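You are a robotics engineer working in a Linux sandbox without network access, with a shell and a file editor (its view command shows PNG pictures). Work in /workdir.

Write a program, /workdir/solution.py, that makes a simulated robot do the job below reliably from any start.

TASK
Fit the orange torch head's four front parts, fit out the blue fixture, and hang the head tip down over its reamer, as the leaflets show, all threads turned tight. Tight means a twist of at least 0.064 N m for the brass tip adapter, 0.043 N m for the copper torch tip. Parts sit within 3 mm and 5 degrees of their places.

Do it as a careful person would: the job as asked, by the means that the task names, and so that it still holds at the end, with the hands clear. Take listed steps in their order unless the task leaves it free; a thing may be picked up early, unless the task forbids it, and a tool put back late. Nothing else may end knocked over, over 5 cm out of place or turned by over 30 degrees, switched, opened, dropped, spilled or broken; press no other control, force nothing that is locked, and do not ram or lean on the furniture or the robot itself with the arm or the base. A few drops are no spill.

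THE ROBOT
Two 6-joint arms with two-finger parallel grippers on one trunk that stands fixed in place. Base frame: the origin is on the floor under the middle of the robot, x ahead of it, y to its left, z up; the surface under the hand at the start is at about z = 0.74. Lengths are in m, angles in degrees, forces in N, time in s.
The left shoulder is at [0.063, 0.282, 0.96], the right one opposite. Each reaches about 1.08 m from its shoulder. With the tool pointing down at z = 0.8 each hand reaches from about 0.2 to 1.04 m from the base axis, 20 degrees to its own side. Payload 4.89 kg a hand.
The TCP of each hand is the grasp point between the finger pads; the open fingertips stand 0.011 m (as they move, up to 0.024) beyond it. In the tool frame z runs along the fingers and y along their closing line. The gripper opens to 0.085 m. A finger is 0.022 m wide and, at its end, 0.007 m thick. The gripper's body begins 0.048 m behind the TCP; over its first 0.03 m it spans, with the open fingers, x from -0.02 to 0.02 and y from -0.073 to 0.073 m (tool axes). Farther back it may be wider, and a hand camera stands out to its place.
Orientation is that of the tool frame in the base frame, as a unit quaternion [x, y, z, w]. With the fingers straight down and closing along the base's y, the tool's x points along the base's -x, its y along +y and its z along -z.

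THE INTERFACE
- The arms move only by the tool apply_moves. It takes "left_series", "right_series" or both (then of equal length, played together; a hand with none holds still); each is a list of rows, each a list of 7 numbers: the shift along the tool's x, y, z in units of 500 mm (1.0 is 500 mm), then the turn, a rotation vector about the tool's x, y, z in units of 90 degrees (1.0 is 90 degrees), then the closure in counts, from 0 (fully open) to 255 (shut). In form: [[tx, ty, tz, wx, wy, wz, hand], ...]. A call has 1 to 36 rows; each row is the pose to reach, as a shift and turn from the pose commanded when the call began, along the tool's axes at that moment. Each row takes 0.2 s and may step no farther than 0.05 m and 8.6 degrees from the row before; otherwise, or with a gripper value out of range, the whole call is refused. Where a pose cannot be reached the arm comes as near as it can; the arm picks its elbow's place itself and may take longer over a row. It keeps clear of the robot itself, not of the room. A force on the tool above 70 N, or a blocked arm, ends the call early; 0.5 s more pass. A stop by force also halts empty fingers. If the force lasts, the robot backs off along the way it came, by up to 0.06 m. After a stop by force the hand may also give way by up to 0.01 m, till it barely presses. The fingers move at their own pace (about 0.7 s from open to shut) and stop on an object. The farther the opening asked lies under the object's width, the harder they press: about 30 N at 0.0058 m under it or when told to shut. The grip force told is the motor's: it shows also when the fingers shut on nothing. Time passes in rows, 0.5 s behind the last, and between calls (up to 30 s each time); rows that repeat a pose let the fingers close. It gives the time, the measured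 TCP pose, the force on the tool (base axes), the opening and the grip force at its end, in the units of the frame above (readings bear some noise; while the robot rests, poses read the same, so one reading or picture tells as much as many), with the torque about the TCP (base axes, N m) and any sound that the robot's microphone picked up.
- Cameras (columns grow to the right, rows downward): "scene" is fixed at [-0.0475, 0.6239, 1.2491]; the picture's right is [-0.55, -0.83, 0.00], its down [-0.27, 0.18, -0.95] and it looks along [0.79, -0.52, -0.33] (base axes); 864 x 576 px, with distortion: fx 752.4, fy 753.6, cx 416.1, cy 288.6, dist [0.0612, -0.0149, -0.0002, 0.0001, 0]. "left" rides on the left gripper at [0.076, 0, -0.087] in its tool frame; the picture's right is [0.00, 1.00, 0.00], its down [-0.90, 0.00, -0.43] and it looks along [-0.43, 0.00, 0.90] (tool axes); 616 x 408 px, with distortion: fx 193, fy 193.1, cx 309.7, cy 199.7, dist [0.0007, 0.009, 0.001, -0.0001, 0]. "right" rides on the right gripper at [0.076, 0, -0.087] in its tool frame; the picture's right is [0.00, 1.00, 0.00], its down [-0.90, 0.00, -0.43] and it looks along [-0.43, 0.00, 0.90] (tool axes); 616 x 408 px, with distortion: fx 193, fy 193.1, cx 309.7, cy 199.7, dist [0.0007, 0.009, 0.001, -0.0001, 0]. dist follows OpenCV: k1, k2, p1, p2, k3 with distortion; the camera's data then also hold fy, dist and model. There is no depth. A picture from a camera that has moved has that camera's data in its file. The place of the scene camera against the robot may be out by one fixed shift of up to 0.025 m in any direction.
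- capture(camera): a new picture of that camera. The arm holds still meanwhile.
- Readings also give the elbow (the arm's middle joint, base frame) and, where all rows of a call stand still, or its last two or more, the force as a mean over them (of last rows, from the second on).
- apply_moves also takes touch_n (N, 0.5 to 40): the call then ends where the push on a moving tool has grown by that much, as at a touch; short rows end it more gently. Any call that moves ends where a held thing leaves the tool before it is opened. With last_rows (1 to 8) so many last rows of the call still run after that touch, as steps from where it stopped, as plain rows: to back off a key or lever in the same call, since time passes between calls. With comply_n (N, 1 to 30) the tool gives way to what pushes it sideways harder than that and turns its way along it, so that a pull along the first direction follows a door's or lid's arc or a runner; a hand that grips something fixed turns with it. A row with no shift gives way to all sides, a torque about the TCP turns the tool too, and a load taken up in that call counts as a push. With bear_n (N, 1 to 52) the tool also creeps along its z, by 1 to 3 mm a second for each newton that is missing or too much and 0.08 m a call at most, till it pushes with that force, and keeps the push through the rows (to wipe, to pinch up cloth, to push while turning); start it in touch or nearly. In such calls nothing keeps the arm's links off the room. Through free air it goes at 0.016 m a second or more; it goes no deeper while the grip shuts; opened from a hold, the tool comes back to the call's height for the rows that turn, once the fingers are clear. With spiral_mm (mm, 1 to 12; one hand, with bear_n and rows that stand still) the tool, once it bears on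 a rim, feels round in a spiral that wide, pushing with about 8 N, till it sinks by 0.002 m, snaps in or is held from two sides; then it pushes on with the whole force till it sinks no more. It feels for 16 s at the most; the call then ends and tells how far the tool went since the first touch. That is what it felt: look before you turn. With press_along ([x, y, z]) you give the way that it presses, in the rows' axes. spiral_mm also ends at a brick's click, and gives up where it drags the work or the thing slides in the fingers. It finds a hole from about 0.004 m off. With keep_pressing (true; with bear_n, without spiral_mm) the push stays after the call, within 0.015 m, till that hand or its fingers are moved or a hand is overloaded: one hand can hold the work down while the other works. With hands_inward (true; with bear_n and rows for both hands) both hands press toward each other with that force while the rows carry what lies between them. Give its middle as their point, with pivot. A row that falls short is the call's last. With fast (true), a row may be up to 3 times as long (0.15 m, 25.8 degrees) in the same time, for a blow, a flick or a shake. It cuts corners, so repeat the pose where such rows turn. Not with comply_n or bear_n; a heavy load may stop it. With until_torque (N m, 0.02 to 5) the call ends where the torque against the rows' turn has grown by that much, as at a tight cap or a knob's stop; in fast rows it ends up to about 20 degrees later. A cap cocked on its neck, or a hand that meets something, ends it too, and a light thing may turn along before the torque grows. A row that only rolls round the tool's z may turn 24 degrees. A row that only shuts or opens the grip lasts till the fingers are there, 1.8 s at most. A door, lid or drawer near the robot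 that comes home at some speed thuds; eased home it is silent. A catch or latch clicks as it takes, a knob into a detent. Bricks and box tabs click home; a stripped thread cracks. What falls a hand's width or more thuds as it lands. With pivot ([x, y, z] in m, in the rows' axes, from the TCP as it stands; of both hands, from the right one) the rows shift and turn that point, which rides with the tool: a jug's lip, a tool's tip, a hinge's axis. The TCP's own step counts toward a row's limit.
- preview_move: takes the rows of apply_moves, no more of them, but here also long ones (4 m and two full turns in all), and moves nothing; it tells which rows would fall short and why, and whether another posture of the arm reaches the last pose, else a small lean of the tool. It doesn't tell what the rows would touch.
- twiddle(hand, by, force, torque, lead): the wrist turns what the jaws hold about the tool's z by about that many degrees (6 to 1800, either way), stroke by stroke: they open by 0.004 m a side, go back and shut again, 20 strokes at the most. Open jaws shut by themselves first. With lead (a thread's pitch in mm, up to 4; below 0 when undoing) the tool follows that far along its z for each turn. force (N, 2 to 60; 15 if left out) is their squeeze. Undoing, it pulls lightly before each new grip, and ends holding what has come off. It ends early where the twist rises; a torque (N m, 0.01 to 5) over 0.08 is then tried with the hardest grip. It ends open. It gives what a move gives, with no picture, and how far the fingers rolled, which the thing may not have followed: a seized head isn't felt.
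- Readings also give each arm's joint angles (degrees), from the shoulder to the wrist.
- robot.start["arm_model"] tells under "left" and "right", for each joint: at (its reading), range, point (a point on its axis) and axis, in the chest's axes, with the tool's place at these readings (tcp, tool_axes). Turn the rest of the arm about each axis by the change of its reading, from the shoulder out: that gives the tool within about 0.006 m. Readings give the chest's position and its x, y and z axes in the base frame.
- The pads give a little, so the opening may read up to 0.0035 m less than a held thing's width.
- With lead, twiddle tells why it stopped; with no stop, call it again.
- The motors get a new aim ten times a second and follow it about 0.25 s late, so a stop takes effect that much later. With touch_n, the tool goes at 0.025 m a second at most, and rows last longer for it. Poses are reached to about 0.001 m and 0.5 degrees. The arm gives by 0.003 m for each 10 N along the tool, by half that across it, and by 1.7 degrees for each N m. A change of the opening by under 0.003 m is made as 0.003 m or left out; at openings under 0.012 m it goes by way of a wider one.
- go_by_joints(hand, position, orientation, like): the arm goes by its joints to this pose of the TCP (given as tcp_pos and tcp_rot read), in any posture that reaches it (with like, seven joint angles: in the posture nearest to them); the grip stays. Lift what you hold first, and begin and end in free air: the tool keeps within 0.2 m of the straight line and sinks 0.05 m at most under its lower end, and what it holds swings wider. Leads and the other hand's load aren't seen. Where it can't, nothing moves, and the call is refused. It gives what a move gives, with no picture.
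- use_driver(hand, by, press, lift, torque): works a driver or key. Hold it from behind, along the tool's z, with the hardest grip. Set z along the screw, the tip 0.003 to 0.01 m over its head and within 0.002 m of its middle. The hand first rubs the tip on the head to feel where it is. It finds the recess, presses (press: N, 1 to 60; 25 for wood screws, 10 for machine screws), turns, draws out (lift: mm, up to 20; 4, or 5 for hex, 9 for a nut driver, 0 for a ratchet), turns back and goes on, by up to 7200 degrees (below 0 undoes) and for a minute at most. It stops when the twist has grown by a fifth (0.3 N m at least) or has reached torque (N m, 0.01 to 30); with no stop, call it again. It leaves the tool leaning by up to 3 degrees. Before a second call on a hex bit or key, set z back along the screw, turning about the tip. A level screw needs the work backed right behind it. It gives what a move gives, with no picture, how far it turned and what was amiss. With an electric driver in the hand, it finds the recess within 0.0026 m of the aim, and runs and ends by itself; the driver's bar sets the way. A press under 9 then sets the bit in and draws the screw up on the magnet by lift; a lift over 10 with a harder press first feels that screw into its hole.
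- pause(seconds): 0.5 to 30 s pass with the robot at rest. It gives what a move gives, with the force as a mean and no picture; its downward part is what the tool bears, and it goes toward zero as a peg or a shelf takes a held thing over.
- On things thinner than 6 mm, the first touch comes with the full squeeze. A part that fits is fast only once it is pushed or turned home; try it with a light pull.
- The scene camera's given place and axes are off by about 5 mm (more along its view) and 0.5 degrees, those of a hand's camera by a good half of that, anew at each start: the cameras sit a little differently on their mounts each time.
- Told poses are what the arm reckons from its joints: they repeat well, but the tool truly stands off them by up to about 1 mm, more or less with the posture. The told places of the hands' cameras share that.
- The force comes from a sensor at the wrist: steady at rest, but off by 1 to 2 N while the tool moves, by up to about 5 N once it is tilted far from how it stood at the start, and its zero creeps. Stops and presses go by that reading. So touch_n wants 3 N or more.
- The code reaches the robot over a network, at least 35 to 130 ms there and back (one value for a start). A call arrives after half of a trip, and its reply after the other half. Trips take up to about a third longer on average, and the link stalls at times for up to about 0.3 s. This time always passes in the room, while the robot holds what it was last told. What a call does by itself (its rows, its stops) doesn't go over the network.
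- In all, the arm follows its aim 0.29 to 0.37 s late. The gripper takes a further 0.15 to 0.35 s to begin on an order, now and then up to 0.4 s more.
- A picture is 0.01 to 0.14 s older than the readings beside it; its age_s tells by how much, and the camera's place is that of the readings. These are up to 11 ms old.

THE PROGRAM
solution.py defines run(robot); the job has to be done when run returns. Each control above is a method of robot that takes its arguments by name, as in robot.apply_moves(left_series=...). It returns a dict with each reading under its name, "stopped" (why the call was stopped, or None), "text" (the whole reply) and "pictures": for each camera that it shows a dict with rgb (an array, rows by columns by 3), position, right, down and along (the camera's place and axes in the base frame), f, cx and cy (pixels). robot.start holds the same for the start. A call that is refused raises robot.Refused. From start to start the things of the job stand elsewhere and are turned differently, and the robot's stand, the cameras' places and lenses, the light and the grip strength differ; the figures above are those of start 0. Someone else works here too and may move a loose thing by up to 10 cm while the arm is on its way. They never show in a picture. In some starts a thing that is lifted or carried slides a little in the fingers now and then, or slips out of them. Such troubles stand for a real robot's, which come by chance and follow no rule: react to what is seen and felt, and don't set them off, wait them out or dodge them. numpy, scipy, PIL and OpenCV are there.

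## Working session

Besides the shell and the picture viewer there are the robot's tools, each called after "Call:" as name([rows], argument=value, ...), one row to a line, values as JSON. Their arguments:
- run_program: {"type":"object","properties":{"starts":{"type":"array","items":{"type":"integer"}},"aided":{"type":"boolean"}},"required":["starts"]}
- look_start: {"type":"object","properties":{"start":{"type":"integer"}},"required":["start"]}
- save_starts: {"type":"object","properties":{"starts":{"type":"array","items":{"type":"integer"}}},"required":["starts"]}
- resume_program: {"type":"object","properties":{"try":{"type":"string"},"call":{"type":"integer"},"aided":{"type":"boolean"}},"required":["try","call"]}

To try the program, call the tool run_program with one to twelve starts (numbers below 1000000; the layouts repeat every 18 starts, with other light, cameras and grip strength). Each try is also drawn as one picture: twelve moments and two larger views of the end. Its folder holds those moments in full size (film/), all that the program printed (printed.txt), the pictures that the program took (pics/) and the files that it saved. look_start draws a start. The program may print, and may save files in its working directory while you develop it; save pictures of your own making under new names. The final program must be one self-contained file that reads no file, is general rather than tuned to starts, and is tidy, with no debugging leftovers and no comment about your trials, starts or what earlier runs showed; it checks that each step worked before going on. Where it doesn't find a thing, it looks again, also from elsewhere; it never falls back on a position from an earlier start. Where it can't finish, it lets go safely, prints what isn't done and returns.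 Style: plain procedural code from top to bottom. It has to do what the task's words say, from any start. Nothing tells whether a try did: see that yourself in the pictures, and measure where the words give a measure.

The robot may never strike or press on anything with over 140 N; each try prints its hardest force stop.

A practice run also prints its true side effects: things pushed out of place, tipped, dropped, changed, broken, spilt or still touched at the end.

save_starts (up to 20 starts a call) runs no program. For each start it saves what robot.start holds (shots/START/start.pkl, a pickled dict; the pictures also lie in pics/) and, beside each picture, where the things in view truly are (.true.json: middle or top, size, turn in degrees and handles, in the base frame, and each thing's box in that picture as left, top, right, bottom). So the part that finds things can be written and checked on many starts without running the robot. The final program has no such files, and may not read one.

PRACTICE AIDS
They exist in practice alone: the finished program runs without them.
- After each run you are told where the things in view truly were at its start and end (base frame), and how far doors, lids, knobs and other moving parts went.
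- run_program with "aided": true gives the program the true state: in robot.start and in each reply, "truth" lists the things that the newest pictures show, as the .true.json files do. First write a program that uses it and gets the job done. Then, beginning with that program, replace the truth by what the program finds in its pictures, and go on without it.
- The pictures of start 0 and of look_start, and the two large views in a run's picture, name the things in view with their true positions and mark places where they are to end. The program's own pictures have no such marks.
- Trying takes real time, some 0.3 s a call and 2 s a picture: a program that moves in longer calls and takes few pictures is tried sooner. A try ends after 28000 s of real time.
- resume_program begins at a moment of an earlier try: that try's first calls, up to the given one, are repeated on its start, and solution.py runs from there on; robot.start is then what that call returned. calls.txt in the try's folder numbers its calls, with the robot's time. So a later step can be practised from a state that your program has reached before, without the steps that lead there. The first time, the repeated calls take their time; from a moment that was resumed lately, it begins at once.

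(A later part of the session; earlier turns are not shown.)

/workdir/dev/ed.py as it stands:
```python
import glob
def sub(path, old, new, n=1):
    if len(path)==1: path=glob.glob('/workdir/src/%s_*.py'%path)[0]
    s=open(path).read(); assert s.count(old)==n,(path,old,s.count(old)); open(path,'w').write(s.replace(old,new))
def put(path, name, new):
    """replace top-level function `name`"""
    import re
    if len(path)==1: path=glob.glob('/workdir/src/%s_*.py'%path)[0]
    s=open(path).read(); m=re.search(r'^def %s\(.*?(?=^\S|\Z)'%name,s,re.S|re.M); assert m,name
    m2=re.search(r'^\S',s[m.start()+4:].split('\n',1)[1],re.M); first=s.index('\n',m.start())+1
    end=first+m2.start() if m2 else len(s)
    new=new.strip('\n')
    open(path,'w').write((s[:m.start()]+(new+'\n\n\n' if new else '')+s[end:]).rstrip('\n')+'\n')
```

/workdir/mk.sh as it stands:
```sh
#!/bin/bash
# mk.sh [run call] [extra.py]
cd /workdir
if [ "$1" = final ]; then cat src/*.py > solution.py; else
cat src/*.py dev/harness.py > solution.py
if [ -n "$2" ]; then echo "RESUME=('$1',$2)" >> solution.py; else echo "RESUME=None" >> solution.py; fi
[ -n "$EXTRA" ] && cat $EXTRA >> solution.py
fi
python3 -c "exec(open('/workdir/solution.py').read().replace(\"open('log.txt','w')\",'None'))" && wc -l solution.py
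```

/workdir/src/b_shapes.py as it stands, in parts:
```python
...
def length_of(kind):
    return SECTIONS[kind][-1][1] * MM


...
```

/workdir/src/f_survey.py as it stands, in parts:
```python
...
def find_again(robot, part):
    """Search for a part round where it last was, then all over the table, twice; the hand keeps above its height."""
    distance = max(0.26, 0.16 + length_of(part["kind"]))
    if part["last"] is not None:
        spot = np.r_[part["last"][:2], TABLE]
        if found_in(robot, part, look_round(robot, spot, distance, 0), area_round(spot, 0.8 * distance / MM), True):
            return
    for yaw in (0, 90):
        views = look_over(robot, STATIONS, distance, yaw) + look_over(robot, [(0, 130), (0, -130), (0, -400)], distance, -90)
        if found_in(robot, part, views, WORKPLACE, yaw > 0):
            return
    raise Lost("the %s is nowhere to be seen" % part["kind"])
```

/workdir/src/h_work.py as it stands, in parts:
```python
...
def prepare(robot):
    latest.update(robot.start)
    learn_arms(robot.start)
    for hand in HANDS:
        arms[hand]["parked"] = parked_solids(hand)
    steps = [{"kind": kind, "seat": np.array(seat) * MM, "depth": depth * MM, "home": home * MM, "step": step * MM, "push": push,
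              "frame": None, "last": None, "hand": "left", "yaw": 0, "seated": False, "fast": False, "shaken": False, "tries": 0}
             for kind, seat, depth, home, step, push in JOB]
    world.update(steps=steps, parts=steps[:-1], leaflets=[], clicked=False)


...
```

```bash
cd /workdir && grep -h -B1 "inspected diffuser True" runs/02*/log.txt | grep -v "^--" | paste - - | sed -E 's/.*sight diffuser ([0-9]) ([0-9.]+) .*inspected diffuser True/\1 \2/' | cut -c1-120; echo; grep -h "pregrasp diffuser" runs/0{18,2}*/log.txt | awk '{printf "%s ",$4}'; echo; grep -h "sight diffuser" runs/0{18,20,21,22}*/log.txt | awk '$3>5{printf "%s ",$4}'; echo; grep -B1 "inspected tip True" runs/02*/log.txt | grep -v "^--" | paste - - | grep "tip 3 0.24" | cut -c1-300
```

```text
3 0.54 [559.9 187.6 750.1] tilt 90.0 az 5 ERR [ 0.9 -0.4  0.1] true tilt 90
3 0.68 [551.  517.6 751.1] tilt 0.0 az -30 ERR [ 0.  -0.4  0.1] true tilt 0
3 0.69 [607.3  57.5 751.1] tilt 0.0 az -172 ERR [0.3 0.5 0.1] true tilt 0
3 0.68 [525.4 338.3 751.3] tilt 0.0 az -90 ERR [-0.6  0.3  0.3] true tilt 0
3 0.70 [653.4 269.  750.4] tilt 0.0 az -6 ERR [-0.6 -1.  -0.6] true tilt 0
3 0.75 [442.3  24.7 750.8] tilt 0.0 az -35 ERR [ 0.3 -0.3 -0.2] true tilt 0
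3 0.73 [629.  467.  751.2] tilt 0.0 az -75 ERR [-0.  -0.   0.2] true tilt 0
3 0.73 [891.  217.  751.7] tilt 0.0 az -32 ERR [ 0.  -0.   0.7] true tilt 0
3 0.61 [578.4 301.9 750.2] tilt 90.0 az -88 ERR [ 0.4 -0.1  0.2] true tilt 90
3 0.37 [714.3 385.5 750. ] tilt 90.0 az 99 ERR [  3.3 -20.5  -4. ] true tilt 101
3 0.48 [683.1 205.  766. ] tilt 90.0 az -179 ERR [-141.9 -617.   743. ] true tilt 92
3 0.44 [742.5 228.4 766. ] tilt 90.0 az -90 ERR [ -82.5 -593.6  743. ] true tilt 92
3 0.38 [741.8 229.9 766. ] tilt 90.0 az 90 ERR [ -83.2 -592.1  743. ] true tilt 92
3 0.40 [713.  229.6 766. ] tilt 90.0 az 91 ERR [-112.  -592.4  743. ] true tilt 92
3 0.45 [739.7 230.3 766. ] tilt 90.0 az 94 ERR [ -85.3 -591.7  743. ] true tilt 92
3 0.50 [710.5 229.3 766. ] tilt 90.0 az -89 ERR [-114.5 -592.7  743. ] true tilt 92
3 0.32 [689.9  80.9 766. ] tilt 90.0 az 180 ERR [-135.1 -741.1  743. ] true tilt 92
3 0.46 [662.1 192.4 766. ] tilt 90.0 az -0 ERR [-162.9 -629.6  743. ] true tilt 92
3 0.36 [662.2 196.4 766. ] tilt 90.0 az -1 ERR [-162.8 -625.6  743. ] true tilt 92
3 0.39 [683.2 195.6 765.9] tilt 90.0 az -179 ERR [488.2 109.6 709.9] true tilt 90
3 0.52 [683.5 166.5 766. ] tilt 90.0 az 0 ERR [488.5  80.5 710. ] true tilt 90
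3 0.42 [672.5 164.1 766. ] tilt 90.0 az 2 ERR [477.5  78.1 710. ] true tilt 90
3 0.50 [662.1 191.7 766. ] tilt 90.0 az -179
3 0.46 [662.1 197.2 766. ] tilt 90.0 az 1
3 0.46 [662.1 181.3 766. ] tilt 90.0 az -179
3 0.43 [672.6 193.5 766. ] tilt 90.0 az -180
3 0.49 [662.1 192.1 766. ] tilt 90.0 az -179
3 0.45 [662.2 177.9 766. ] tilt 90.0 az -0

0.69 0.68 0.65 0.70 0.64 0.68 0.69 0.70 0.65 0.68 0.70 0.64 0.67 0.70 0.69 0.67 0.70 0.63 0.67 0.65 0.70 0.65 0.65 0.67 0.67 0.70 0.70 0.82 0.67 0.68 0.67 0.70 0.64 0.69 0.81 0.70 0.69 0.65 0.70 0.69 0.72 0.68 0.71 0.68 0.66 0.68 0.52 0.69 0.70 0.67 0.81 0.69 0.51 -0.00 0.14 0.10 0.21 -0.03 0.12 -0.08 -0.13 0.68 0.67 -0.00 -0.01 -0.01 -0.17 -0.14 -0.25 0.06 -0.01 0.01 
0.74 0.62 0.69 0.66 0.68 0.69 0.56 0.64 0.68 0.72 0.69 0.72 0.61 0.64 0.69 0.74 0.64 0.66 0.71 0.73 0.66 0.62 0.69 0.60 0.70 0.70 0.62 0.69 0.72 0.60 0.62 0.69 
runs/020_start37/log.txt-  sight tip 3 0.24 [728.5 332.3 772.4] tilt 0.0 az 36	runs/020_start37/log.txt:  inspected tip True [728.5 332.3 772.4] tilt 0.0 az 36 ERR [0.5 1.3 8.4] true tilt 90
```

```bash
cd /workdir && cat > /tmp/e2.py <<'E'
exec(open('/workdir/dev/ed.py').read())
sub('f','''    """Search for a part round where it last was, then all over the table, twice; the hand keeps above its height."""
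    distance = max(0.26, 0.16 + length_of(part["kind"]))
    if part["last"] is not None:
''','''    """Search for a part round where it last was, then all over the table, twice; the hand keeps above its height.

    Every third search begins with the whole table, in case something else near that place has been mistaken for the part.
    """
    distance = max(0.26, 0.16 + length_of(part["kind"]))
    part["searches"] += 1
    if part["last"] is not None and part["searches"] % 3:
''')
sub('h','''              "frame": None, "last": None, "hand": "left", "yaw": 0, "seated": False, "fast": False, "shaken": False, "tries": 0}
''','''              "frame": None, "last": None, "hand": "left", "yaw": 0, "tries": 0, "searches": 0,
              "seated": False, "fast": False, "shaken": False}
''')
E
python3 /tmp/e2.py && ./mk.sh
```

```text
2091 solution.py
```

Call:
run_program(starts=[108,109,110,111,112,113,114,115])

```text
start 108: the program ran to its end; ended at 1037 s after 386 calls; force stops 0; side effects: none; picture: runs/025_start108/film.png
truly, at the start (base frame, m): reamer middle [0.76, 0.334, 0.759], turned -47.0 degrees; head rest middle [0.625, -0.253, 0.8], turned 15.0 degrees; small oil flask middle [0.772, -0.245, 0.786], turned 35.0 degrees; yellow spatter cup middle [0.635, -0.097, 0.757], turned -88.0 degrees; silver reserve nozzle middle [0.655, -0.439, 0.776], turned -92.0 degrees; silver reserve nozzle middle [0.581, -0.033, 0.776], turned 162.0 degrees; silver reserve nozzle middle [0.847, -0.381, 0.776], turned 159.0 degrees; orange torch head middle [0.775, 0.185, 0.853], turned -90.0 degrees; brass spray cup middle [0.597, 0.1, 0.753], turned -114.0 degrees; brass tip adapter middle [0.664, 0.083, 0.756], turned 158.0 degrees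; white gas diffuser middle [0.87, 0.284, 0.751], turned 155.0 degrees; copper torch tip middle [0.83, 0.375, 0.766], turned -90.0 degrees; copper torch nozzle middle [0.672, 0.211, 0.776], turned -141.0 degrees
truly, at the end (base frame, m): reamer middle [0.8, 0.065, 0.832], turned -63.0 degrees; head rest middle [0.8, 0.065, 0.87], turned 41.0 degrees; small oil flask middle [0.822, -0.1, 0.802], turned 50.0 degrees; yellow spatter cup middle [0.732, -0.102, 0.773], turned -90.0 degrees; silver reserve nozzle middle [0.714, -0.019, 0.792], turned -47.0 degrees; silver reserve nozzle middle [0.714, 0.038, 0.792], turned -153.0 degrees; silver reserve nozzle middle [0.715, 0.095, 0.792], turned -171.0 degrees; orange torch head middle [0.801, 0.065, 1.005], turned 2.0 degrees; brass spray cup middle [0.8, -0.012, 0.823], turned -63.0 degrees; copper torch nozzle middle [0.801, 0.065, 0.894], turned 15.0 degrees
nozzle: stopped in row 4 (left hand): the held thing left the tool; the commanded pose is now the measured one #146
All done. #386

start 109: the program ran to its end; ended at 930 s after 346 calls; force stops 0; side effects: none; picture: runs/025_start109/film.png
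truly, at the start (base frame, m): reamer middle [0.73, 0.275, 0.763], turned -90.0 degrees; head rest middle [0.578, -0.268, 0.8], turned -155.0 degrees; small oil flask middle [0.665, -0.278, 0.786], turned 146.0 degrees; yellow spatter cup middle [0.641, -0.518, 0.757], turned 178.0 degrees; silver reserve nozzle middle [0.803, -0.125, 0.776], turned 89.0 degrees; silver reserve nozzle middle [0.628, -0.393, 0.776], turned -90.0 degrees; silver reserve nozzle middle [0.508, -0.266, 0.776], turned 64.0 degrees; orange torch head middle [0.616, 0.334, 0.766], turned 161.0 degrees; brass spray cup middle [0.529, -0.148, 0.753], turned -155.0 degrees; brass tip adapter middle [0.531, 0.171, 0.756], turned 11.0 degrees; white gas diffuser middle [0.526, 0.331, 0.751], turned 173.0 degrees; copper torch tip middle [0.73, 0.325, 0.766], turned -90.0 degrees; copper torch nozzle middle [0.597, 0.385, 0.776], turned 89.0 degrees; torch head leaflet middle [0.95, 0.252, 0.873], turned -71.0 degrees
truly, at the end (base frame, m): reamer middle [0.7, 0.015, 0.832], turned -105.0 degrees; head rest middle [0.7, 0.014, 0.87], turned -125.0 degrees; small oil flask middle [0.721, -0.15, 0.802], turned 161.0 degrees; yellow spatter cup middle [0.631, -0.152, 0.773], turned 90.0 degrees; silver reserve nozzle middle [0.614, -0.012, 0.792], turned 133.0 degrees; silver reserve nozzle middle [0.615, 0.046, 0.792], turned -59.0 degrees; silver reserve nozzle middle [0.614, -0.069, 0.792], turned 109.0 degrees; orange torch head middle [0.7, 0.014, 1.005], turned 108.0 degrees; brass spray cup middle [0.7, -0.062, 0.823], turned -110.0 degrees; copper torch nozzle middle [0.7, 0.014, 0.894], turned 166.0 degrees
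All done. #346

start 110: the program ran to its end; ended at 1157 s after 436 calls; force stops 0; side effects: none; picture: runs/025_start110/film.png
truly, at the start (base frame, m): reamer middle [0.785, 0.127, 0.753], turned -25.0 degrees; head rest middle [0.858, -0.44, 0.8], turned -8.0 degrees; small oil flask middle [0.899, -0.06, 0.786], turned -60.0 degrees; yellow spatter cup middle [0.868, -0.203, 0.757], turned -43.0 degrees; silver reserve nozzle middle [0.591, -0.388, 0.776], turned 67.0 degrees; silver reserve nozzle middle [0.686, -0.504, 0.776], turned -92.0 degrees; silver reserve nozzle middle [0.77, -0.446, 0.776], turned -48.0 degrees; orange torch head middle [0.725, 0.035, 0.853], turned -90.0 degrees; brass spray cup middle [0.59, -0.1, 0.753], turned -118.0 degrees; brass tip adapter middle [0.581, -0.189, 0.756], turned -63.0 degrees; white gas diffuser middle [0.848, -0.001, 0.751], turned 6.0 degrees; copper torch tip middle [0.81, 0.15, 0.745], turned 11.0 degrees; copper torch nozzle middle [0.624, -0.008, 0.776], turned 140.0 degrees
truly, at the end (base frame, m): reamer middle [0.75, -0.085, 0.832], turned 118.0 degrees; head rest middle [0.75, -0.085, 0.87], turned 24.0 degrees; small oil flask middle [0.771, -0.25, 0.802], turned -60.0 degrees; yellow spatter cup middle [0.682, -0.252, 0.773], turned 89.0 degrees; silver reserve nozzle middle [0.665, -0.169, 0.792], turned -180.0 degrees; silver reserve nozzle middle [0.665, -0.056, 0.792], turned -77.0 degrees; silver reserve nozzle middle [0.665, -0.112, 0.792], turned -2.0 degrees; orange torch head middle [0.751, -0.086, 1.005], turned -13.0 degrees; brass spray cup middle [0.75, -0.162, 0.823], turned -73.0 degrees; copper torch nozzle middle [0.751, -0.086, 0.894],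 turned 129.0 degrees
reserve: stopped in row 7 (right hand): the held thing left the tool; the commanded pose is now the measured o #371
All done. #436

start 111: the program ran to its end; ended at 1073 s after 430 calls; force stops 0; side effects: none; picture: runs/025_start111/film.png
truly, at the start (base frame, m): reamer middle [0.771, 0.205, 0.759], turned 35.0 degrees; head rest middle [0.839, -0.211, 0.8], turned 33.0 degrees; small oil flask middle [0.607, -0.33, 0.786], turned 158.0 degrees; yellow spatter cup middle [0.921, 0.0, 0.757], turned 121.0 degrees; silver reserve nozzle middle [0.541, -0.08, 0.776], turned -103.0 degrees; silver reserve nozzle middle [0.622, -0.466, 0.776], turned 150.0 degrees; silver reserve nozzle middle [0.703, -0.382, 0.776], turned 71.0 degrees; orange torch head middle [0.725, 0.135, 0.853], turned -90.0 degrees; brass spray cup middle [0.607, -0.097, 0.753], turned -26.0 degrees; brass tip adapter middle [0.762, 0.402, 0.756], turned -123.0 degrees; white gas diffuser middle [0.653, 0.269, 0.751], turned 61.0 degrees; copper torch tip middle [0.78, 0.325, 0.766], turned -90.0 degrees; copper torch nozzle middle [0.59, 0.344, 0.776], turned 45.0 degrees
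truly, at the end (base frame, m): reamer middle [0.75, 0.015, 0.832], turned 110.0 degrees; head rest middle [0.751, 0.015, 0.87], turned 63.0 degrees; small oil flask middle [0.772, -0.151, 0.802], turned -7.0 degrees; yellow spatter cup middle [0.682, -0.152, 0.773], turned 90.0 degrees; silver reserve nozzle middle [0.665, -0.013, 0.792], turned -58.0 degrees; silver reserve nozzle middle [0.665, -0.069, 0.792], turned -165.0 degrees; silver reserve nozzle middle [0.665, 0.045, 0.792], turned 103.0 degrees; orange torch head middle [0.751, 0.014, 1.005], turned -12.0 degrees; brass spray cup middle [0.75, -0.062, 0.823], turned 19.0 degrees; copper torch nozzle middle [0.751, 0.014, 0.894], turned -165.0 degrees
flask: stopped in row 5 (right hand): the held thing left the tool; the commanded pose is now the measured one #214
All done. #430

start 112: the program ran to its end; ended at 1108 s after 454 calls; force stops 0; side effects: none; picture: runs/025_start112/film.png
truly, at the start (base frame, m): reamer middle [0.736, 0.17, 0.759], turned 121.0 degrees; head rest middle [0.692, -0.02, 0.8], turned -121.0 degrees; small oil flask middle [0.443, -0.07, 0.786], turned 172.0 degrees; yellow spatter cup middle [0.469, -0.304, 0.757], turned 91.0 degrees; silver reserve nozzle middle [0.615, -0.382, 0.776], turned 2.0 degrees; silver reserve nozzle middle [0.565, -0.348, 0.776], turned 2.0 degrees; silver reserve nozzle middle [0.698, -0.29, 0.776], turned -133.0 degrees; orange torch head middle [0.478, 0.287, 0.766], turned 39.0 degrees; brass spray cup middle [0.474, -0.224, 0.753], turned -166.0 degrees; brass tip adapter middle [0.443, 0.328, 0.746], turned 105.0 degrees; white gas diffuser middle [0.424, 0.025, 0.751], turned -92.0 degrees; copper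 torch tip middle [0.63, 0.325, 0.766], turned -90.0 degrees; copper torch nozzle middle [0.724, 0.229, 0.776], turned 54.0 degrees; torch head leaflet middle [0.876, 0.341, 0.873], turned -92.0 degrees
truly, at the end (base frame, m): reamer middle [0.6, 0.015, 0.832], turned 92.0 degrees; head rest middle [0.6, 0.015, 0.87], turned -151.0 degrees; small oil flask middle [0.622, -0.15, 0.802], turned 141.0 degrees; yellow spatter cup middle [0.532, -0.152, 0.773], turned -89.0 degrees; silver reserve nozzle middle [0.515, -0.012, 0.792], turned 47.0 degrees; silver reserve nozzle middle [0.515, -0.07, 0.792], turned 48.0 degrees; silver reserve nozzle middle [0.515, 0.045, 0.792], turned -103.0 degrees; orange torch head middle [0.599, 0.015, 1.005], turned -72.0 degrees; brass spray cup middle [0.6, -0.062, 0.823], turned -136.0 degrees; copper torch nozzle middle [0.599, 0.015, 0.894], turned 81.0 degrees
All done. #454

start 113: the program ran to its end; ended at 963 s after 376 calls; force stops 0; side effects: none; picture: runs/025_start113/film.png
truly, at the start (base frame, m): reamer middle [0.73, 0.225, 0.763], turned -90.0 degrees; head rest middle [0.548, -0.102, 0.8], turned 35.0 degrees; small oil flask middle [0.687, -0.555, 0.786], turned 0.0 degrees; yellow spatter cup middle [0.614, -0.377, 0.757], turned 56.0 degrees; silver reserve nozzle middle [0.546, -0.272, 0.776], turned -107.0 degrees; silver reserve nozzle middle [0.534, 0.028, 0.776], turned -137.0 degrees; silver reserve nozzle middle [0.745, -0.371, 0.776], turned -21.0 degrees; orange torch head middle [0.641, 0.298, 0.766], turned 159.0 degrees; brass spray cup middle [0.486, -0.266, 0.753], turned 26.0 degrees; brass tip adapter middle [0.627, 0.38, 0.756], turned -159.0 degrees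; white gas diffuser middle [0.58, 0.278, 0.751], turned 174.0 degrees; copper torch tip middle [0.738, 0.309, 0.754], turned 72.0 degrees; copper torch nozzle middle [0.57, 0.095, 0.776], turned -72.0 degrees; torch head leaflet middle [0.989, 0.211, 0.873], turned -96.0 degrees
truly, at the end (base frame, m): reamer middle [0.7, -0.035, 0.832], turned -120.0 degrees; head rest middle [0.7, -0.035, 0.87], turned 5.0 degrees; small oil flask middle [0.722, -0.2, 0.802], turned 0.0 degrees; yellow spatter cup middle [0.633, -0.202, 0.773], turned -90.0 degrees; silver reserve nozzle middle [0.615, -0.119, 0.792], turned -61.0 degrees; silver reserve nozzle middle [0.614, -0.004, 0.792], turned -167.0 degrees; silver reserve nozzle middle [0.615, -0.062, 0.792], turned 24.0 degrees; orange torch head middle [0.701, -0.036, 1.005], turned 152.0 degrees; brass spray cup middle [0.7, -0.112, 0.823], turned 69.0 degrees; copper torch nozzle middle [0.701, -0.035, 0.894], turned -32.0 degrees
All done. #376

start 114: the program ran to its end; ended at 949 s after 361 calls; force stops 0; side effects: none; picture: runs/025_start114/film.png
truly, at the start (base frame, m): reamer middle [0.68, 0.375, 0.763], turned -90.0 degrees; head rest middle [0.77, -0.041, 0.8], turned 96.0 degrees; small oil flask middle [0.536, -0.171, 0.786], turned -40.0 degrees; yellow spatter cup middle [0.612, -0.348, 0.757], turned -170.0 degrees; silver reserve nozzle middle [0.465, 0.263, 0.776], turned 100.0 degrees; silver reserve nozzle middle [0.534, -0.239, 0.776], turned 170.0 degrees; silver reserve nozzle middle [0.501, -0.059, 0.776], turned -176.0 degrees; orange torch head middle [0.598, 0.427, 0.766], turned -178.0 degrees; brass spray cup middle [0.499, 0.142, 0.753], turned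 -26.0 degrees; brass tip adapter middle [0.561, 0.412, 0.756], turned 164.0 degrees; white gas diffuser middle [0.769, 0.544, 0.751], turned 122.0 degrees; copper torch tip middle [0.666, 0.464, 0.754], turned -25.0 degrees; copper torch nozzle middle [0.763, 0.234, 0.776], turned -38.0 degrees; torch head leaflet middle [0.917, 0.44, 0.873], turned -94.0 degrees
truly, at the end (base frame, m): reamer middle [0.65, 0.115, 0.832], turned -96.0 degrees; head rest middle [0.65, 0.115, 0.87], turned 111.0 degrees; small oil flask middle [0.672, -0.05, 0.802], turned -70.0 degrees; yellow spatter cup middle [0.582, -0.052, 0.773], turned 89.0 degrees; silver reserve nozzle middle [0.565, 0.031, 0.792], turned 58.0 degrees; silver reserve nozzle middle [0.564, 0.088, 0.792], turned -149.0 degrees; silver reserve nozzle middle [0.565, 0.144, 0.792], turned 169.0 degrees; orange torch head middle [0.649, 0.114, 1.005], turned -164.0 degrees; brass spray cup middle [0.65, 0.038, 0.823], turned 20.0 degrees; copper torch nozzle middle [0.649, 0.114, 0.894], turned -158.0 degrees
All done. #361

start 115: the program ran to its end; ended at 1039 s after 402 calls; force stops 0; side effects: none; picture: runs/025_start115/film.png
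truly, at the start (base frame, m): reamer middle [0.697, 0.23, 0.752], turned 21.0 degrees; head rest middle [0.545, -0.33, 0.8], turned 79.0 degrees; small oil flask middle [0.455, -0.358, 0.786], turned -136.0 degrees; yellow spatter cup middle [0.647, -0.262, 0.757], turned 151.0 degrees; silver reserve nozzle middle [0.789, -0.04, 0.776], turned 81.0 degrees; silver reserve nozzle middle [0.731, -0.296, 0.776], turned 114.0 degrees; silver reserve nozzle middle [0.637, -0.445, 0.776], turned 121.0 degrees; orange torch head middle [0.625, 0.135, 0.853], turned -90.0 degrees; brass spray cup middle [0.432, -0.082, 0.753], turned -24.0 degrees; brass tip adapter middle [0.812, 0.207, 0.756], turned 97.0 degrees; white gas diffuser middle [0.502, 0.054, 0.751], turned -140.0 degrees; copper torch tip middle [0.68, 0.325, 0.766], turned -90.0 degrees; copper torch nozzle middle [0.513, 0.249, 0.776], turned -80.0 degrees
truly, at the end (base frame, m): reamer middle [0.65, 0.015, 0.832], turned -176.0 degrees; head rest middle [0.65, 0.015, 0.87], turned 108.0 degrees; small oil flask middle [0.672, -0.15, 0.802], turned -121.0 degrees; yellow spatter cup middle [0.582, -0.152, 0.773], turned -90.0 degrees; silver reserve nozzle middle [0.565, -0.069, 0.792], turned 112.0 degrees; silver reserve nozzle middle [0.565, 0.045, 0.792], turned 144.0 degrees; silver reserve nozzle middle [0.565, -0.012, 0.792], turned 166.0 degrees; orange torch head middle [0.649, 0.015, 1.005], turned -120.0 degrees; brass spray cup middle [0.65, -0.062, 0.823], turned 23.0 degrees; copper torch nozzle middle [0.649, 0.015, 0.894], turned -55.0 degrees
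diffuser: the fingers did not close on it #85
All done. #402
```

```bash
cd /workdir; python3 dev/brief.py '025*' | cut -c1-1100; for d in runs/025_*; do awk '/^MARK/{k=$2} p>0&&!/bear_n/{print "   ", $0; p--} /bear_n/{p=3; print k,$0}' $d/log.txt; done | cut -c1-130 | awk 'NR<=24 || /stopped|thud/'; grep -B14 -A3 "did not close" runs/025_start115/log.txt | cut -c1-200
```

```text
== 025_start108: insp tip | adapt#47 p2 tw775 tw0 | diffu#81 snap | tip#105 tw784 tw9 | nozzl#135 <nozzle: the held thing left the tool> | nozzl#147 <GONE spray cup> insp nozzl insp spray stand l c14 -75° | nozzl#179 snap | reame#206 | rest#222 | spray#239 snap | flask#261 | spatt#278 p4 | reser#306 | reser#327 | reser#346 | torch#365 <All done.> <END real 964>
== 025_start109: insp head | head#47 seat l c8 55° | adapt#64 tw735 tw1 | diffu#89 snap | tip#119 tw783 tw1 | nozzl#146 snap | reame#176 | rest#191 | spray#210 snap | flask#235 | spatt#255 p3 | reser#276 pre0.33[0] | reser#292 | reser#307 | torch#325 <All done.> <END real 884>
== 025_start110: <SLOW sightings 26> insp reame insp tip | adapt#54 tw763 tw0 | diffu#81 snap | tip#108 lay l c12 0° pre0.20[0] slid3/-7° | tip#123 stand l c8 45° pre0.31[0] | tip#137 tw773 tw1 | nozzl#168 snap | reame#194 lay l c20 90° | reame#210 stand r c8 -45° | reame#227 | rest#242 | spray#259 z3 snap | flask#284 stand r c2 20° slid25/-0° | flask#298 | spatt#316 | reser#330 seated0.47 | reser#348 pre0.31[0] | reser#363 <reserve: the held thing left the tool> | reser#372 insp reser stand r c8 -75° slid4/0° | reser#397 | torch#414 <All done.> <END real 1124>
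== 025_start111: | adapt#41 tw763 tw0 | diffu#69 snap | tip#94 tw789 tw1 | nozzl#119 snap | reame#143 | rest#160 | spray#178 snap | flask#202 <flask: the held thing left the tool> | flask#215 insp flask stand r c5 -60° | flask#241 | spatt#256 stand r c4 -20° | spatt#273 p6 z9 p10 | reser#351 | reser#370 | reser#387 | torch#407 <All done.> <END real 967>
== 025_start112: <SLOW sightings 24> insp head insp reame insp adapt NO | head#66 | adapt#86 insp adapt stand l c7 45° | adapt#133 tw763 tw0 | diffu#157 snap | tip#181 tw766 tw1 | nozzl#206 snap | reame#233 | rest#251 | spray#269 snap | flask#298 | spatt#316 p6 z8 p6 | reser#375 | reser#392 pre0.34[0] | reser#411 | torch#432 <All done.> <END real 1053>
== 025_start113: insp head insp tip | head#53 seat l c5 45° | adapt#70 tw764 tw0 | diffu#97 snap | tip#129 stand l c10 -45° | tip#142 tw784 tw1 | nozzl#171 snap | reame#198 | rest#212 | spray#231 snap | flask#258 | spatt#276 p3 | reser#300 | reser#317 | reser#336 pre0.31[0] | torch#354 <All done.> <END real 939>
== 025_start114: insp head insp tip | head#53 seat l c10 55° | adapt#68 tw773 tw0 | diffu#95 snap | tip#123 seated0.50 tw773 tw1 seated0.53 | nozzl#150 stand l c1 20° | nozzl#166 snap | reame#191 p2 | rest#210 | spray#228 snap | flask#253 | spatt#271 | reser#290 | reser#307 | reser#323 | torch#341 <All done.> <END real 944>
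== 025_start115: <SLOW sightings 28> insp reame | adapt#47 tw781 tw0 | diffu#75 <diffuser: the fingers did not close on it> | diffu#85 insp diffu snap | tip#123 tw773 tw13 | nozzl#150 snap | reame#174 stand l c9 -75° | reame#190 | rest#207 | spray#224 snap | flask#250 | spatt#266 slid2/-0° p6 z8 p10 | reser#337 | reser#352 | reser#367 | torch#382 <All done.> <END real 1016>
diffuser    #101 t301 {'bear_n': 22} l n10 [0.7748, 0.1849, 0.988] F[-1.9, -0.1, 20.4] w16.4 g1 heard: snap
       #102 t302  l n1 [0.7747, 0.185, 0.9883] F[-0.7, -0.2, 4.7] w16.1 g0 
       #103 t304  l n1 [0.7746, 0.185, 0.9884] F[-0.7, -0.4, 0.4] w28.1 g0 
       #104 t306  l n4 [0.775, 0.1851, 1.0317] F[-0.5, -0.4, -0.3] w28.1 g0 
nozzle    #202 t617 {'bear_n': 22} l n10 [0.7745, 0.186, 1.0243] F[-1.7, 0.2, 20.2] w14.0 g1 heard: snap
       #203 t618  l n1 [0.7745, 0.186, 1.0244] F[-0.6, 0.0, 3.3] w13.5 g0 
       #204 t619  l n1 [0.7743, 0.1862, 1.0244] F[-0.9, 0.5, 3.0] w25.5 g0 
       #205 t620  l n4 [0.7743, 0.1861, 1.0679] F[-0.3, -0.7, 0.2] w25.5 g0 
spray    #257 t732 {'bear_n': 22} l n10 [0.8, -0.0119, 0.8602] F[-4.7, 1.4, 21.6] w24.7 g3 heard: snap
       #258 t733  l n1 [0.7998, -0.0116, 0.8604] F[-1.6, 0.2, 4.3] w23.7 g0 
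       #259 t734  l n1 [0.7998, -0.0116, 0.8605] F[-0.6, -0.6, 0.4] w35.6 g0 
       #260 t736  l n4 [0.7997, -0.0117, 0.9036] F[-0.8, -0.3, 0.3] w35.6 g0 
diffuser    #115 t349 {'bear_n': 22} l n10 [0.676, 0.1348, 0.9879] F[-1.5, 1.6, 21.6] w15.9 g2 heard: snap
       #116 t350  l n1 [0.6755, 0.1349, 0.9882] F[0.9, 0.1, 1.6] w15.6 g0 
       #117 t351  l n1 [0.6754, 0.1349, 0.9882] F[0.6, 0.2, 0.4] w27.6 g0 
       #118 t352  l n4 [0.6753, 0.1348, 1.0332] F[0.3, 0.8, -0.4] w27.6 g0 
nozzle    #172 t544 {'bear_n': 22} l n10 [0.6751, 0.1348, 1.0241] F[-0.8, 1.5, 22.2] w13.6 g0 heard: snap
       #173 t545  l n1 [0.675, 0.1349, 1.0242] F[0.8, 0.5, 0.9] w13.2 g0 
       #174 t546  l n1 [0.6749, 0.1349, 1.0241] F[1.1, 0.5, 0.0] w25.2 g0 
       #175 t548  l n4 [0.6745, 0.1349, 1.0694] F[0.3, -0.1, -0.6] w25.2 g0 
spray    #231 t673 {'bear_n': 22} l n10 [0.7003, -0.0618, 0.8597] F[-1.8, 2.0, 21.0] w24.8 g3 heard: snap
       #232 t674  l n1 [0.7002, -0.0617, 0.86] F[-0.5, 1.4, 3.0] w24.0 g0 
       #233 t675  l n1 [0.7002, -0.0618, 0.859] F[0.7, 0.7, 0.4] w36.0 g0 
       #234 t677  l n4 [0.7002, -0.0618, 0.9037] F[0.0, 0.6, 0.0] w36.0 g0 
       #250 t694  l n1 [0.6506, 0.0373, 0.8609] F[-0.2, -0.4, 0.2] w24.2 g0 stopped in row 1 (left hand): the held thing left the 
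  seated adapter share 0.76 [ 0.  -0.   0.1] [624.7 135.3 958.1] tilt 0.2 az 39
MARK diffuser 75 real 334
  grasp diffuser seat left cost 1.4 room 0.02 [ 0.  -0.  29.3] lean 0.0 side 0.0
   #76 t274  l n10 [0.5016, 0.0534, 0.8197] F[-0.3, -0.3, -0.4] w40.3 g0 
   #77 capture left
  pregrasp diffuser like 0.67 moved [ 0.4  0.1 -0. ] [501.4  54.1 751. ] tilt 0.0 az -83
   #78 t276  l n3 [0.5009, 0.054, 0.7994] F[-0.4, 0.1, -0.1] w40.3 g0 
   #79 t277 {'touch_n': 8} l n1 [0.5023, 0.0541, 0.7996] F[0.0, 0.5, 0.5] w40.3 g0 
   #80 t278 {'touch_n': 8} l n1 [0.5021, 0.054, 0.7997] F[0.2, 0.1, 0.0] w40.3 g0 
   #81 t279 {'touch_n': 8} l n1 [0.5007, 0.054, 0.7996] F[0.0, 0.0, 0.1] w40.3 g0 
   #82 t281 {'touch_n': 6} l n8 [0.5014, 0.054, 0.7689] F[0.0, 0.0, -0.3] w40.3 g0 
   #83 t283  l n1 [0.5014, 0.054, 0.7689] F[-0.2, 0.1, -0.3] w0.0 g27 
   #84 t284  l n1 [0.5014, 0.054, 0.7689] F[0.1, 0.0, -0.3] w40.0 g0 
   #85 t286  l n3 [0.5013, 0.0537, 0.8196] F[-0.2, -0.4, -1.0] w40.0 g0 
PRINT diffuser: the fingers did not close on it
MARK diffuser 85 real 351
   #86 t289  l n12 [0.4962, 0.0249, 0.9131] F[0.0, -0.1, -0.4] w14.1 g0 
   #87 capture left
```

```bash
cd /workdir && for d in runs/022_* runs/025_* runs/023_*; do awk -v d=$d 'BEGIN{printf "%s: ", substr(d,6)} /^MARK/{k=$2} k=="spatter"&&/grasp spatter cup seat/{printf "%s ", $5} k=="spatter"&&/  seat spatter/{sub(/.*cup /,""); sub(/ share.*/,""); gsub(/ +/," "); printf "SEAT%s ",$0} k=="spatter"&&/peck/{sub(/.*cup /,""); gsub(/ +/," "); printf "%s",$0} k=="spatter"&&/ n1 .*g[23][0-9] *$/{w=$(NF-1)} END{print " " w}' $d/log.txt; done | cut -c1-420
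```

```text
022_start100: right SEAT[-0.2 -0.2 -0. ] [-0.4 0.6 8.7][-0.6 -0.3 8.8][ 0.4 -0.1 -1.1] w49.9
022_start101: right SEAT[ 0.1 -0.5 0. ] [ 0. -0.2 9.4][ 0.3 0.9 -0.4] 
022_start102: right SEAT[-0. -0.1 -0. ] [ 0.9 -0.8 -0.2] w49.9
022_start103: right SEAT[0.4 0.2 0. ] [-0.2 0.2 9.4][ 0.9 -0.4 9.3][-1. -0.7 9.2][0.3 1.2 9.1][1.1 0.5 9.3][ 0.6 -1.7 9.2]SEAT[ 0.2 -0. 0. ] [ 0.5 -0.1 9. ][-0.7 0.6 9.3][-0.5 -0.9 9.2][ 0.2 0.8 -1.1] w40.0
022_start104: right SEAT[ 0.7 -0.2 0. ] [0.3 0.4 0.7] w50.0
022_start105: right SEAT[ 0.6 -0.4 -0. ] [-0.1 0.1 9.1][ 1. -0.2 -0.8] w49.9
022_start106: right SEAT[-0.2 0.2 0. ] [ 0.3 -0.6 9.3][-0.2 0.2 -0.8] w39.9
022_start107: right SEAT[ 0.7 -0.1 0. ] [0.4 0.5 9.3][-0.8 -0.6 9.5][ 0.9 -0.8 -0.7] w49.9
025_start108: left SEAT[-0.1 0.5 0. ] [-0.1 0.2 9.2][-0.3 -0.8 9.7][-1. -0.5 9.7][ 1.1 -0.1 -0.4] w49.9
025_start109: right SEAT[ 0. 0.2 -0. ] [-0.2 -0.4 9.1][0.3 0.4 9. ][ 1.1 0.1 -1. ] w50.0
025_start110: right SEAT[-0.2 -0.4 -0. ] [ 0.5 -0.2 0.8] w39.9
025_start111: left SEAT[-0. -0. -0.] [ 0.1 -0.4 8.9][0.7 0.5 8.7][-0.8 0.1 9. ][-0.4 -1.1 8.9][-0.8 0.9 8.8][ 0.7 -0.5 8.9]SEAT[0.2 0.2 0. ] [0.1 0.1 9.1][-0.2 -0.7 9.1][ 0.7 -0.9 9.1][-0.6 0.3 9.2][1.3 0.6 9.3][0.2 1.2 9.4][-1.4 -0.1 9.2][-0.7 1.7 9.4][-0.4 -1.6 9.2][ 1.3 -0.5 -0.6] w49.9
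025_start112: right SEAT[-0.3 -0. 0. ] [-0.2 0. 8.1][ 1.1 -0.3 8.3][0.3 0.4 8.1][ 0. -0.8 8.3][-1.1 1.1 8.3][-1.1 -0.9 8.3]SEAT[-0.2 -0.1 -0. ] [-0.4 -0.3 8.5][0.8 0.1 8.5][-0.1 0.4 8.5][-0.2 -0.9 8.6][-1.5 -0.1 8.5][ 0.6 1.4 -1.5] w40.0
025_start113: right SEAT[ 0. -0.4 0. ] [ 0.1 -0.1 9.4][-0.7 0.4 9.5][ 0.4 0.9 -0.2] w40.0
025_start114: right SEAT[0.6 0. 0. ] [ 0.6 0.5 -0.2] 
025_start115: right SEAT[ 0. -0.1 0. ] [0.3 0.5 8.1][-0.7 -0.5 8.2][ 1. -0.7 8.5][-1. 0.1 8.5][-0.1 0.9 8.4][ 0.1 -1.4 8.1]SEAT[ 0.1 -0.2 0. ] [ 0.3 -0.2 8.5][-0.1 0.4 8.3][-1.2 -0.4 8.4][-0.5 -1.2 8.2][0.8 1. 8.6][1.3 0.1 8.4][-0.6 0.9 8.3][ 1.2 -1.1 8.3][-1.6 0.8 8.5][ 0. 1.9 -1.8] w40.0
023_start36: left SEAT[-0.7 0.3 -0. ] [0. 0.3 9.1][-0.6 -0.4 9.1][ 0.8 -0.7 -0.9] 
023_start39: left SEAT[ 1.1 0.1 -0. ] [-0.5 -0.3 8. ][0.2 0.3 8.1][ 0.8 -1. 8.3][-0.3 1.1 8.2][ 1.8 0.7 -1.8] 
023_start40: right SEAT[-0. -0.2 -0. ] [0.1 0. 9. ][-0.4 -0.7 8.8][-0.5 1.1 8.8][ 0.9 -0.3 -1.2] 
023_start41: right SEAT[-0.2 -0.2 0. ] [0.1 0.5 0.1] w40.1
023_start42:  
023_start44: right SEAT[ 0.4 -0.1 0. ] [-0.2 0. 9.4][ 1.1 -0.7 9.1][ 0.8 0.4 -0.5] w50.0
023_start47:  
023_start55: right SEAT[ 0.5 -0.3 -0. ] [0.4 0.1 0.1] w49.9
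```

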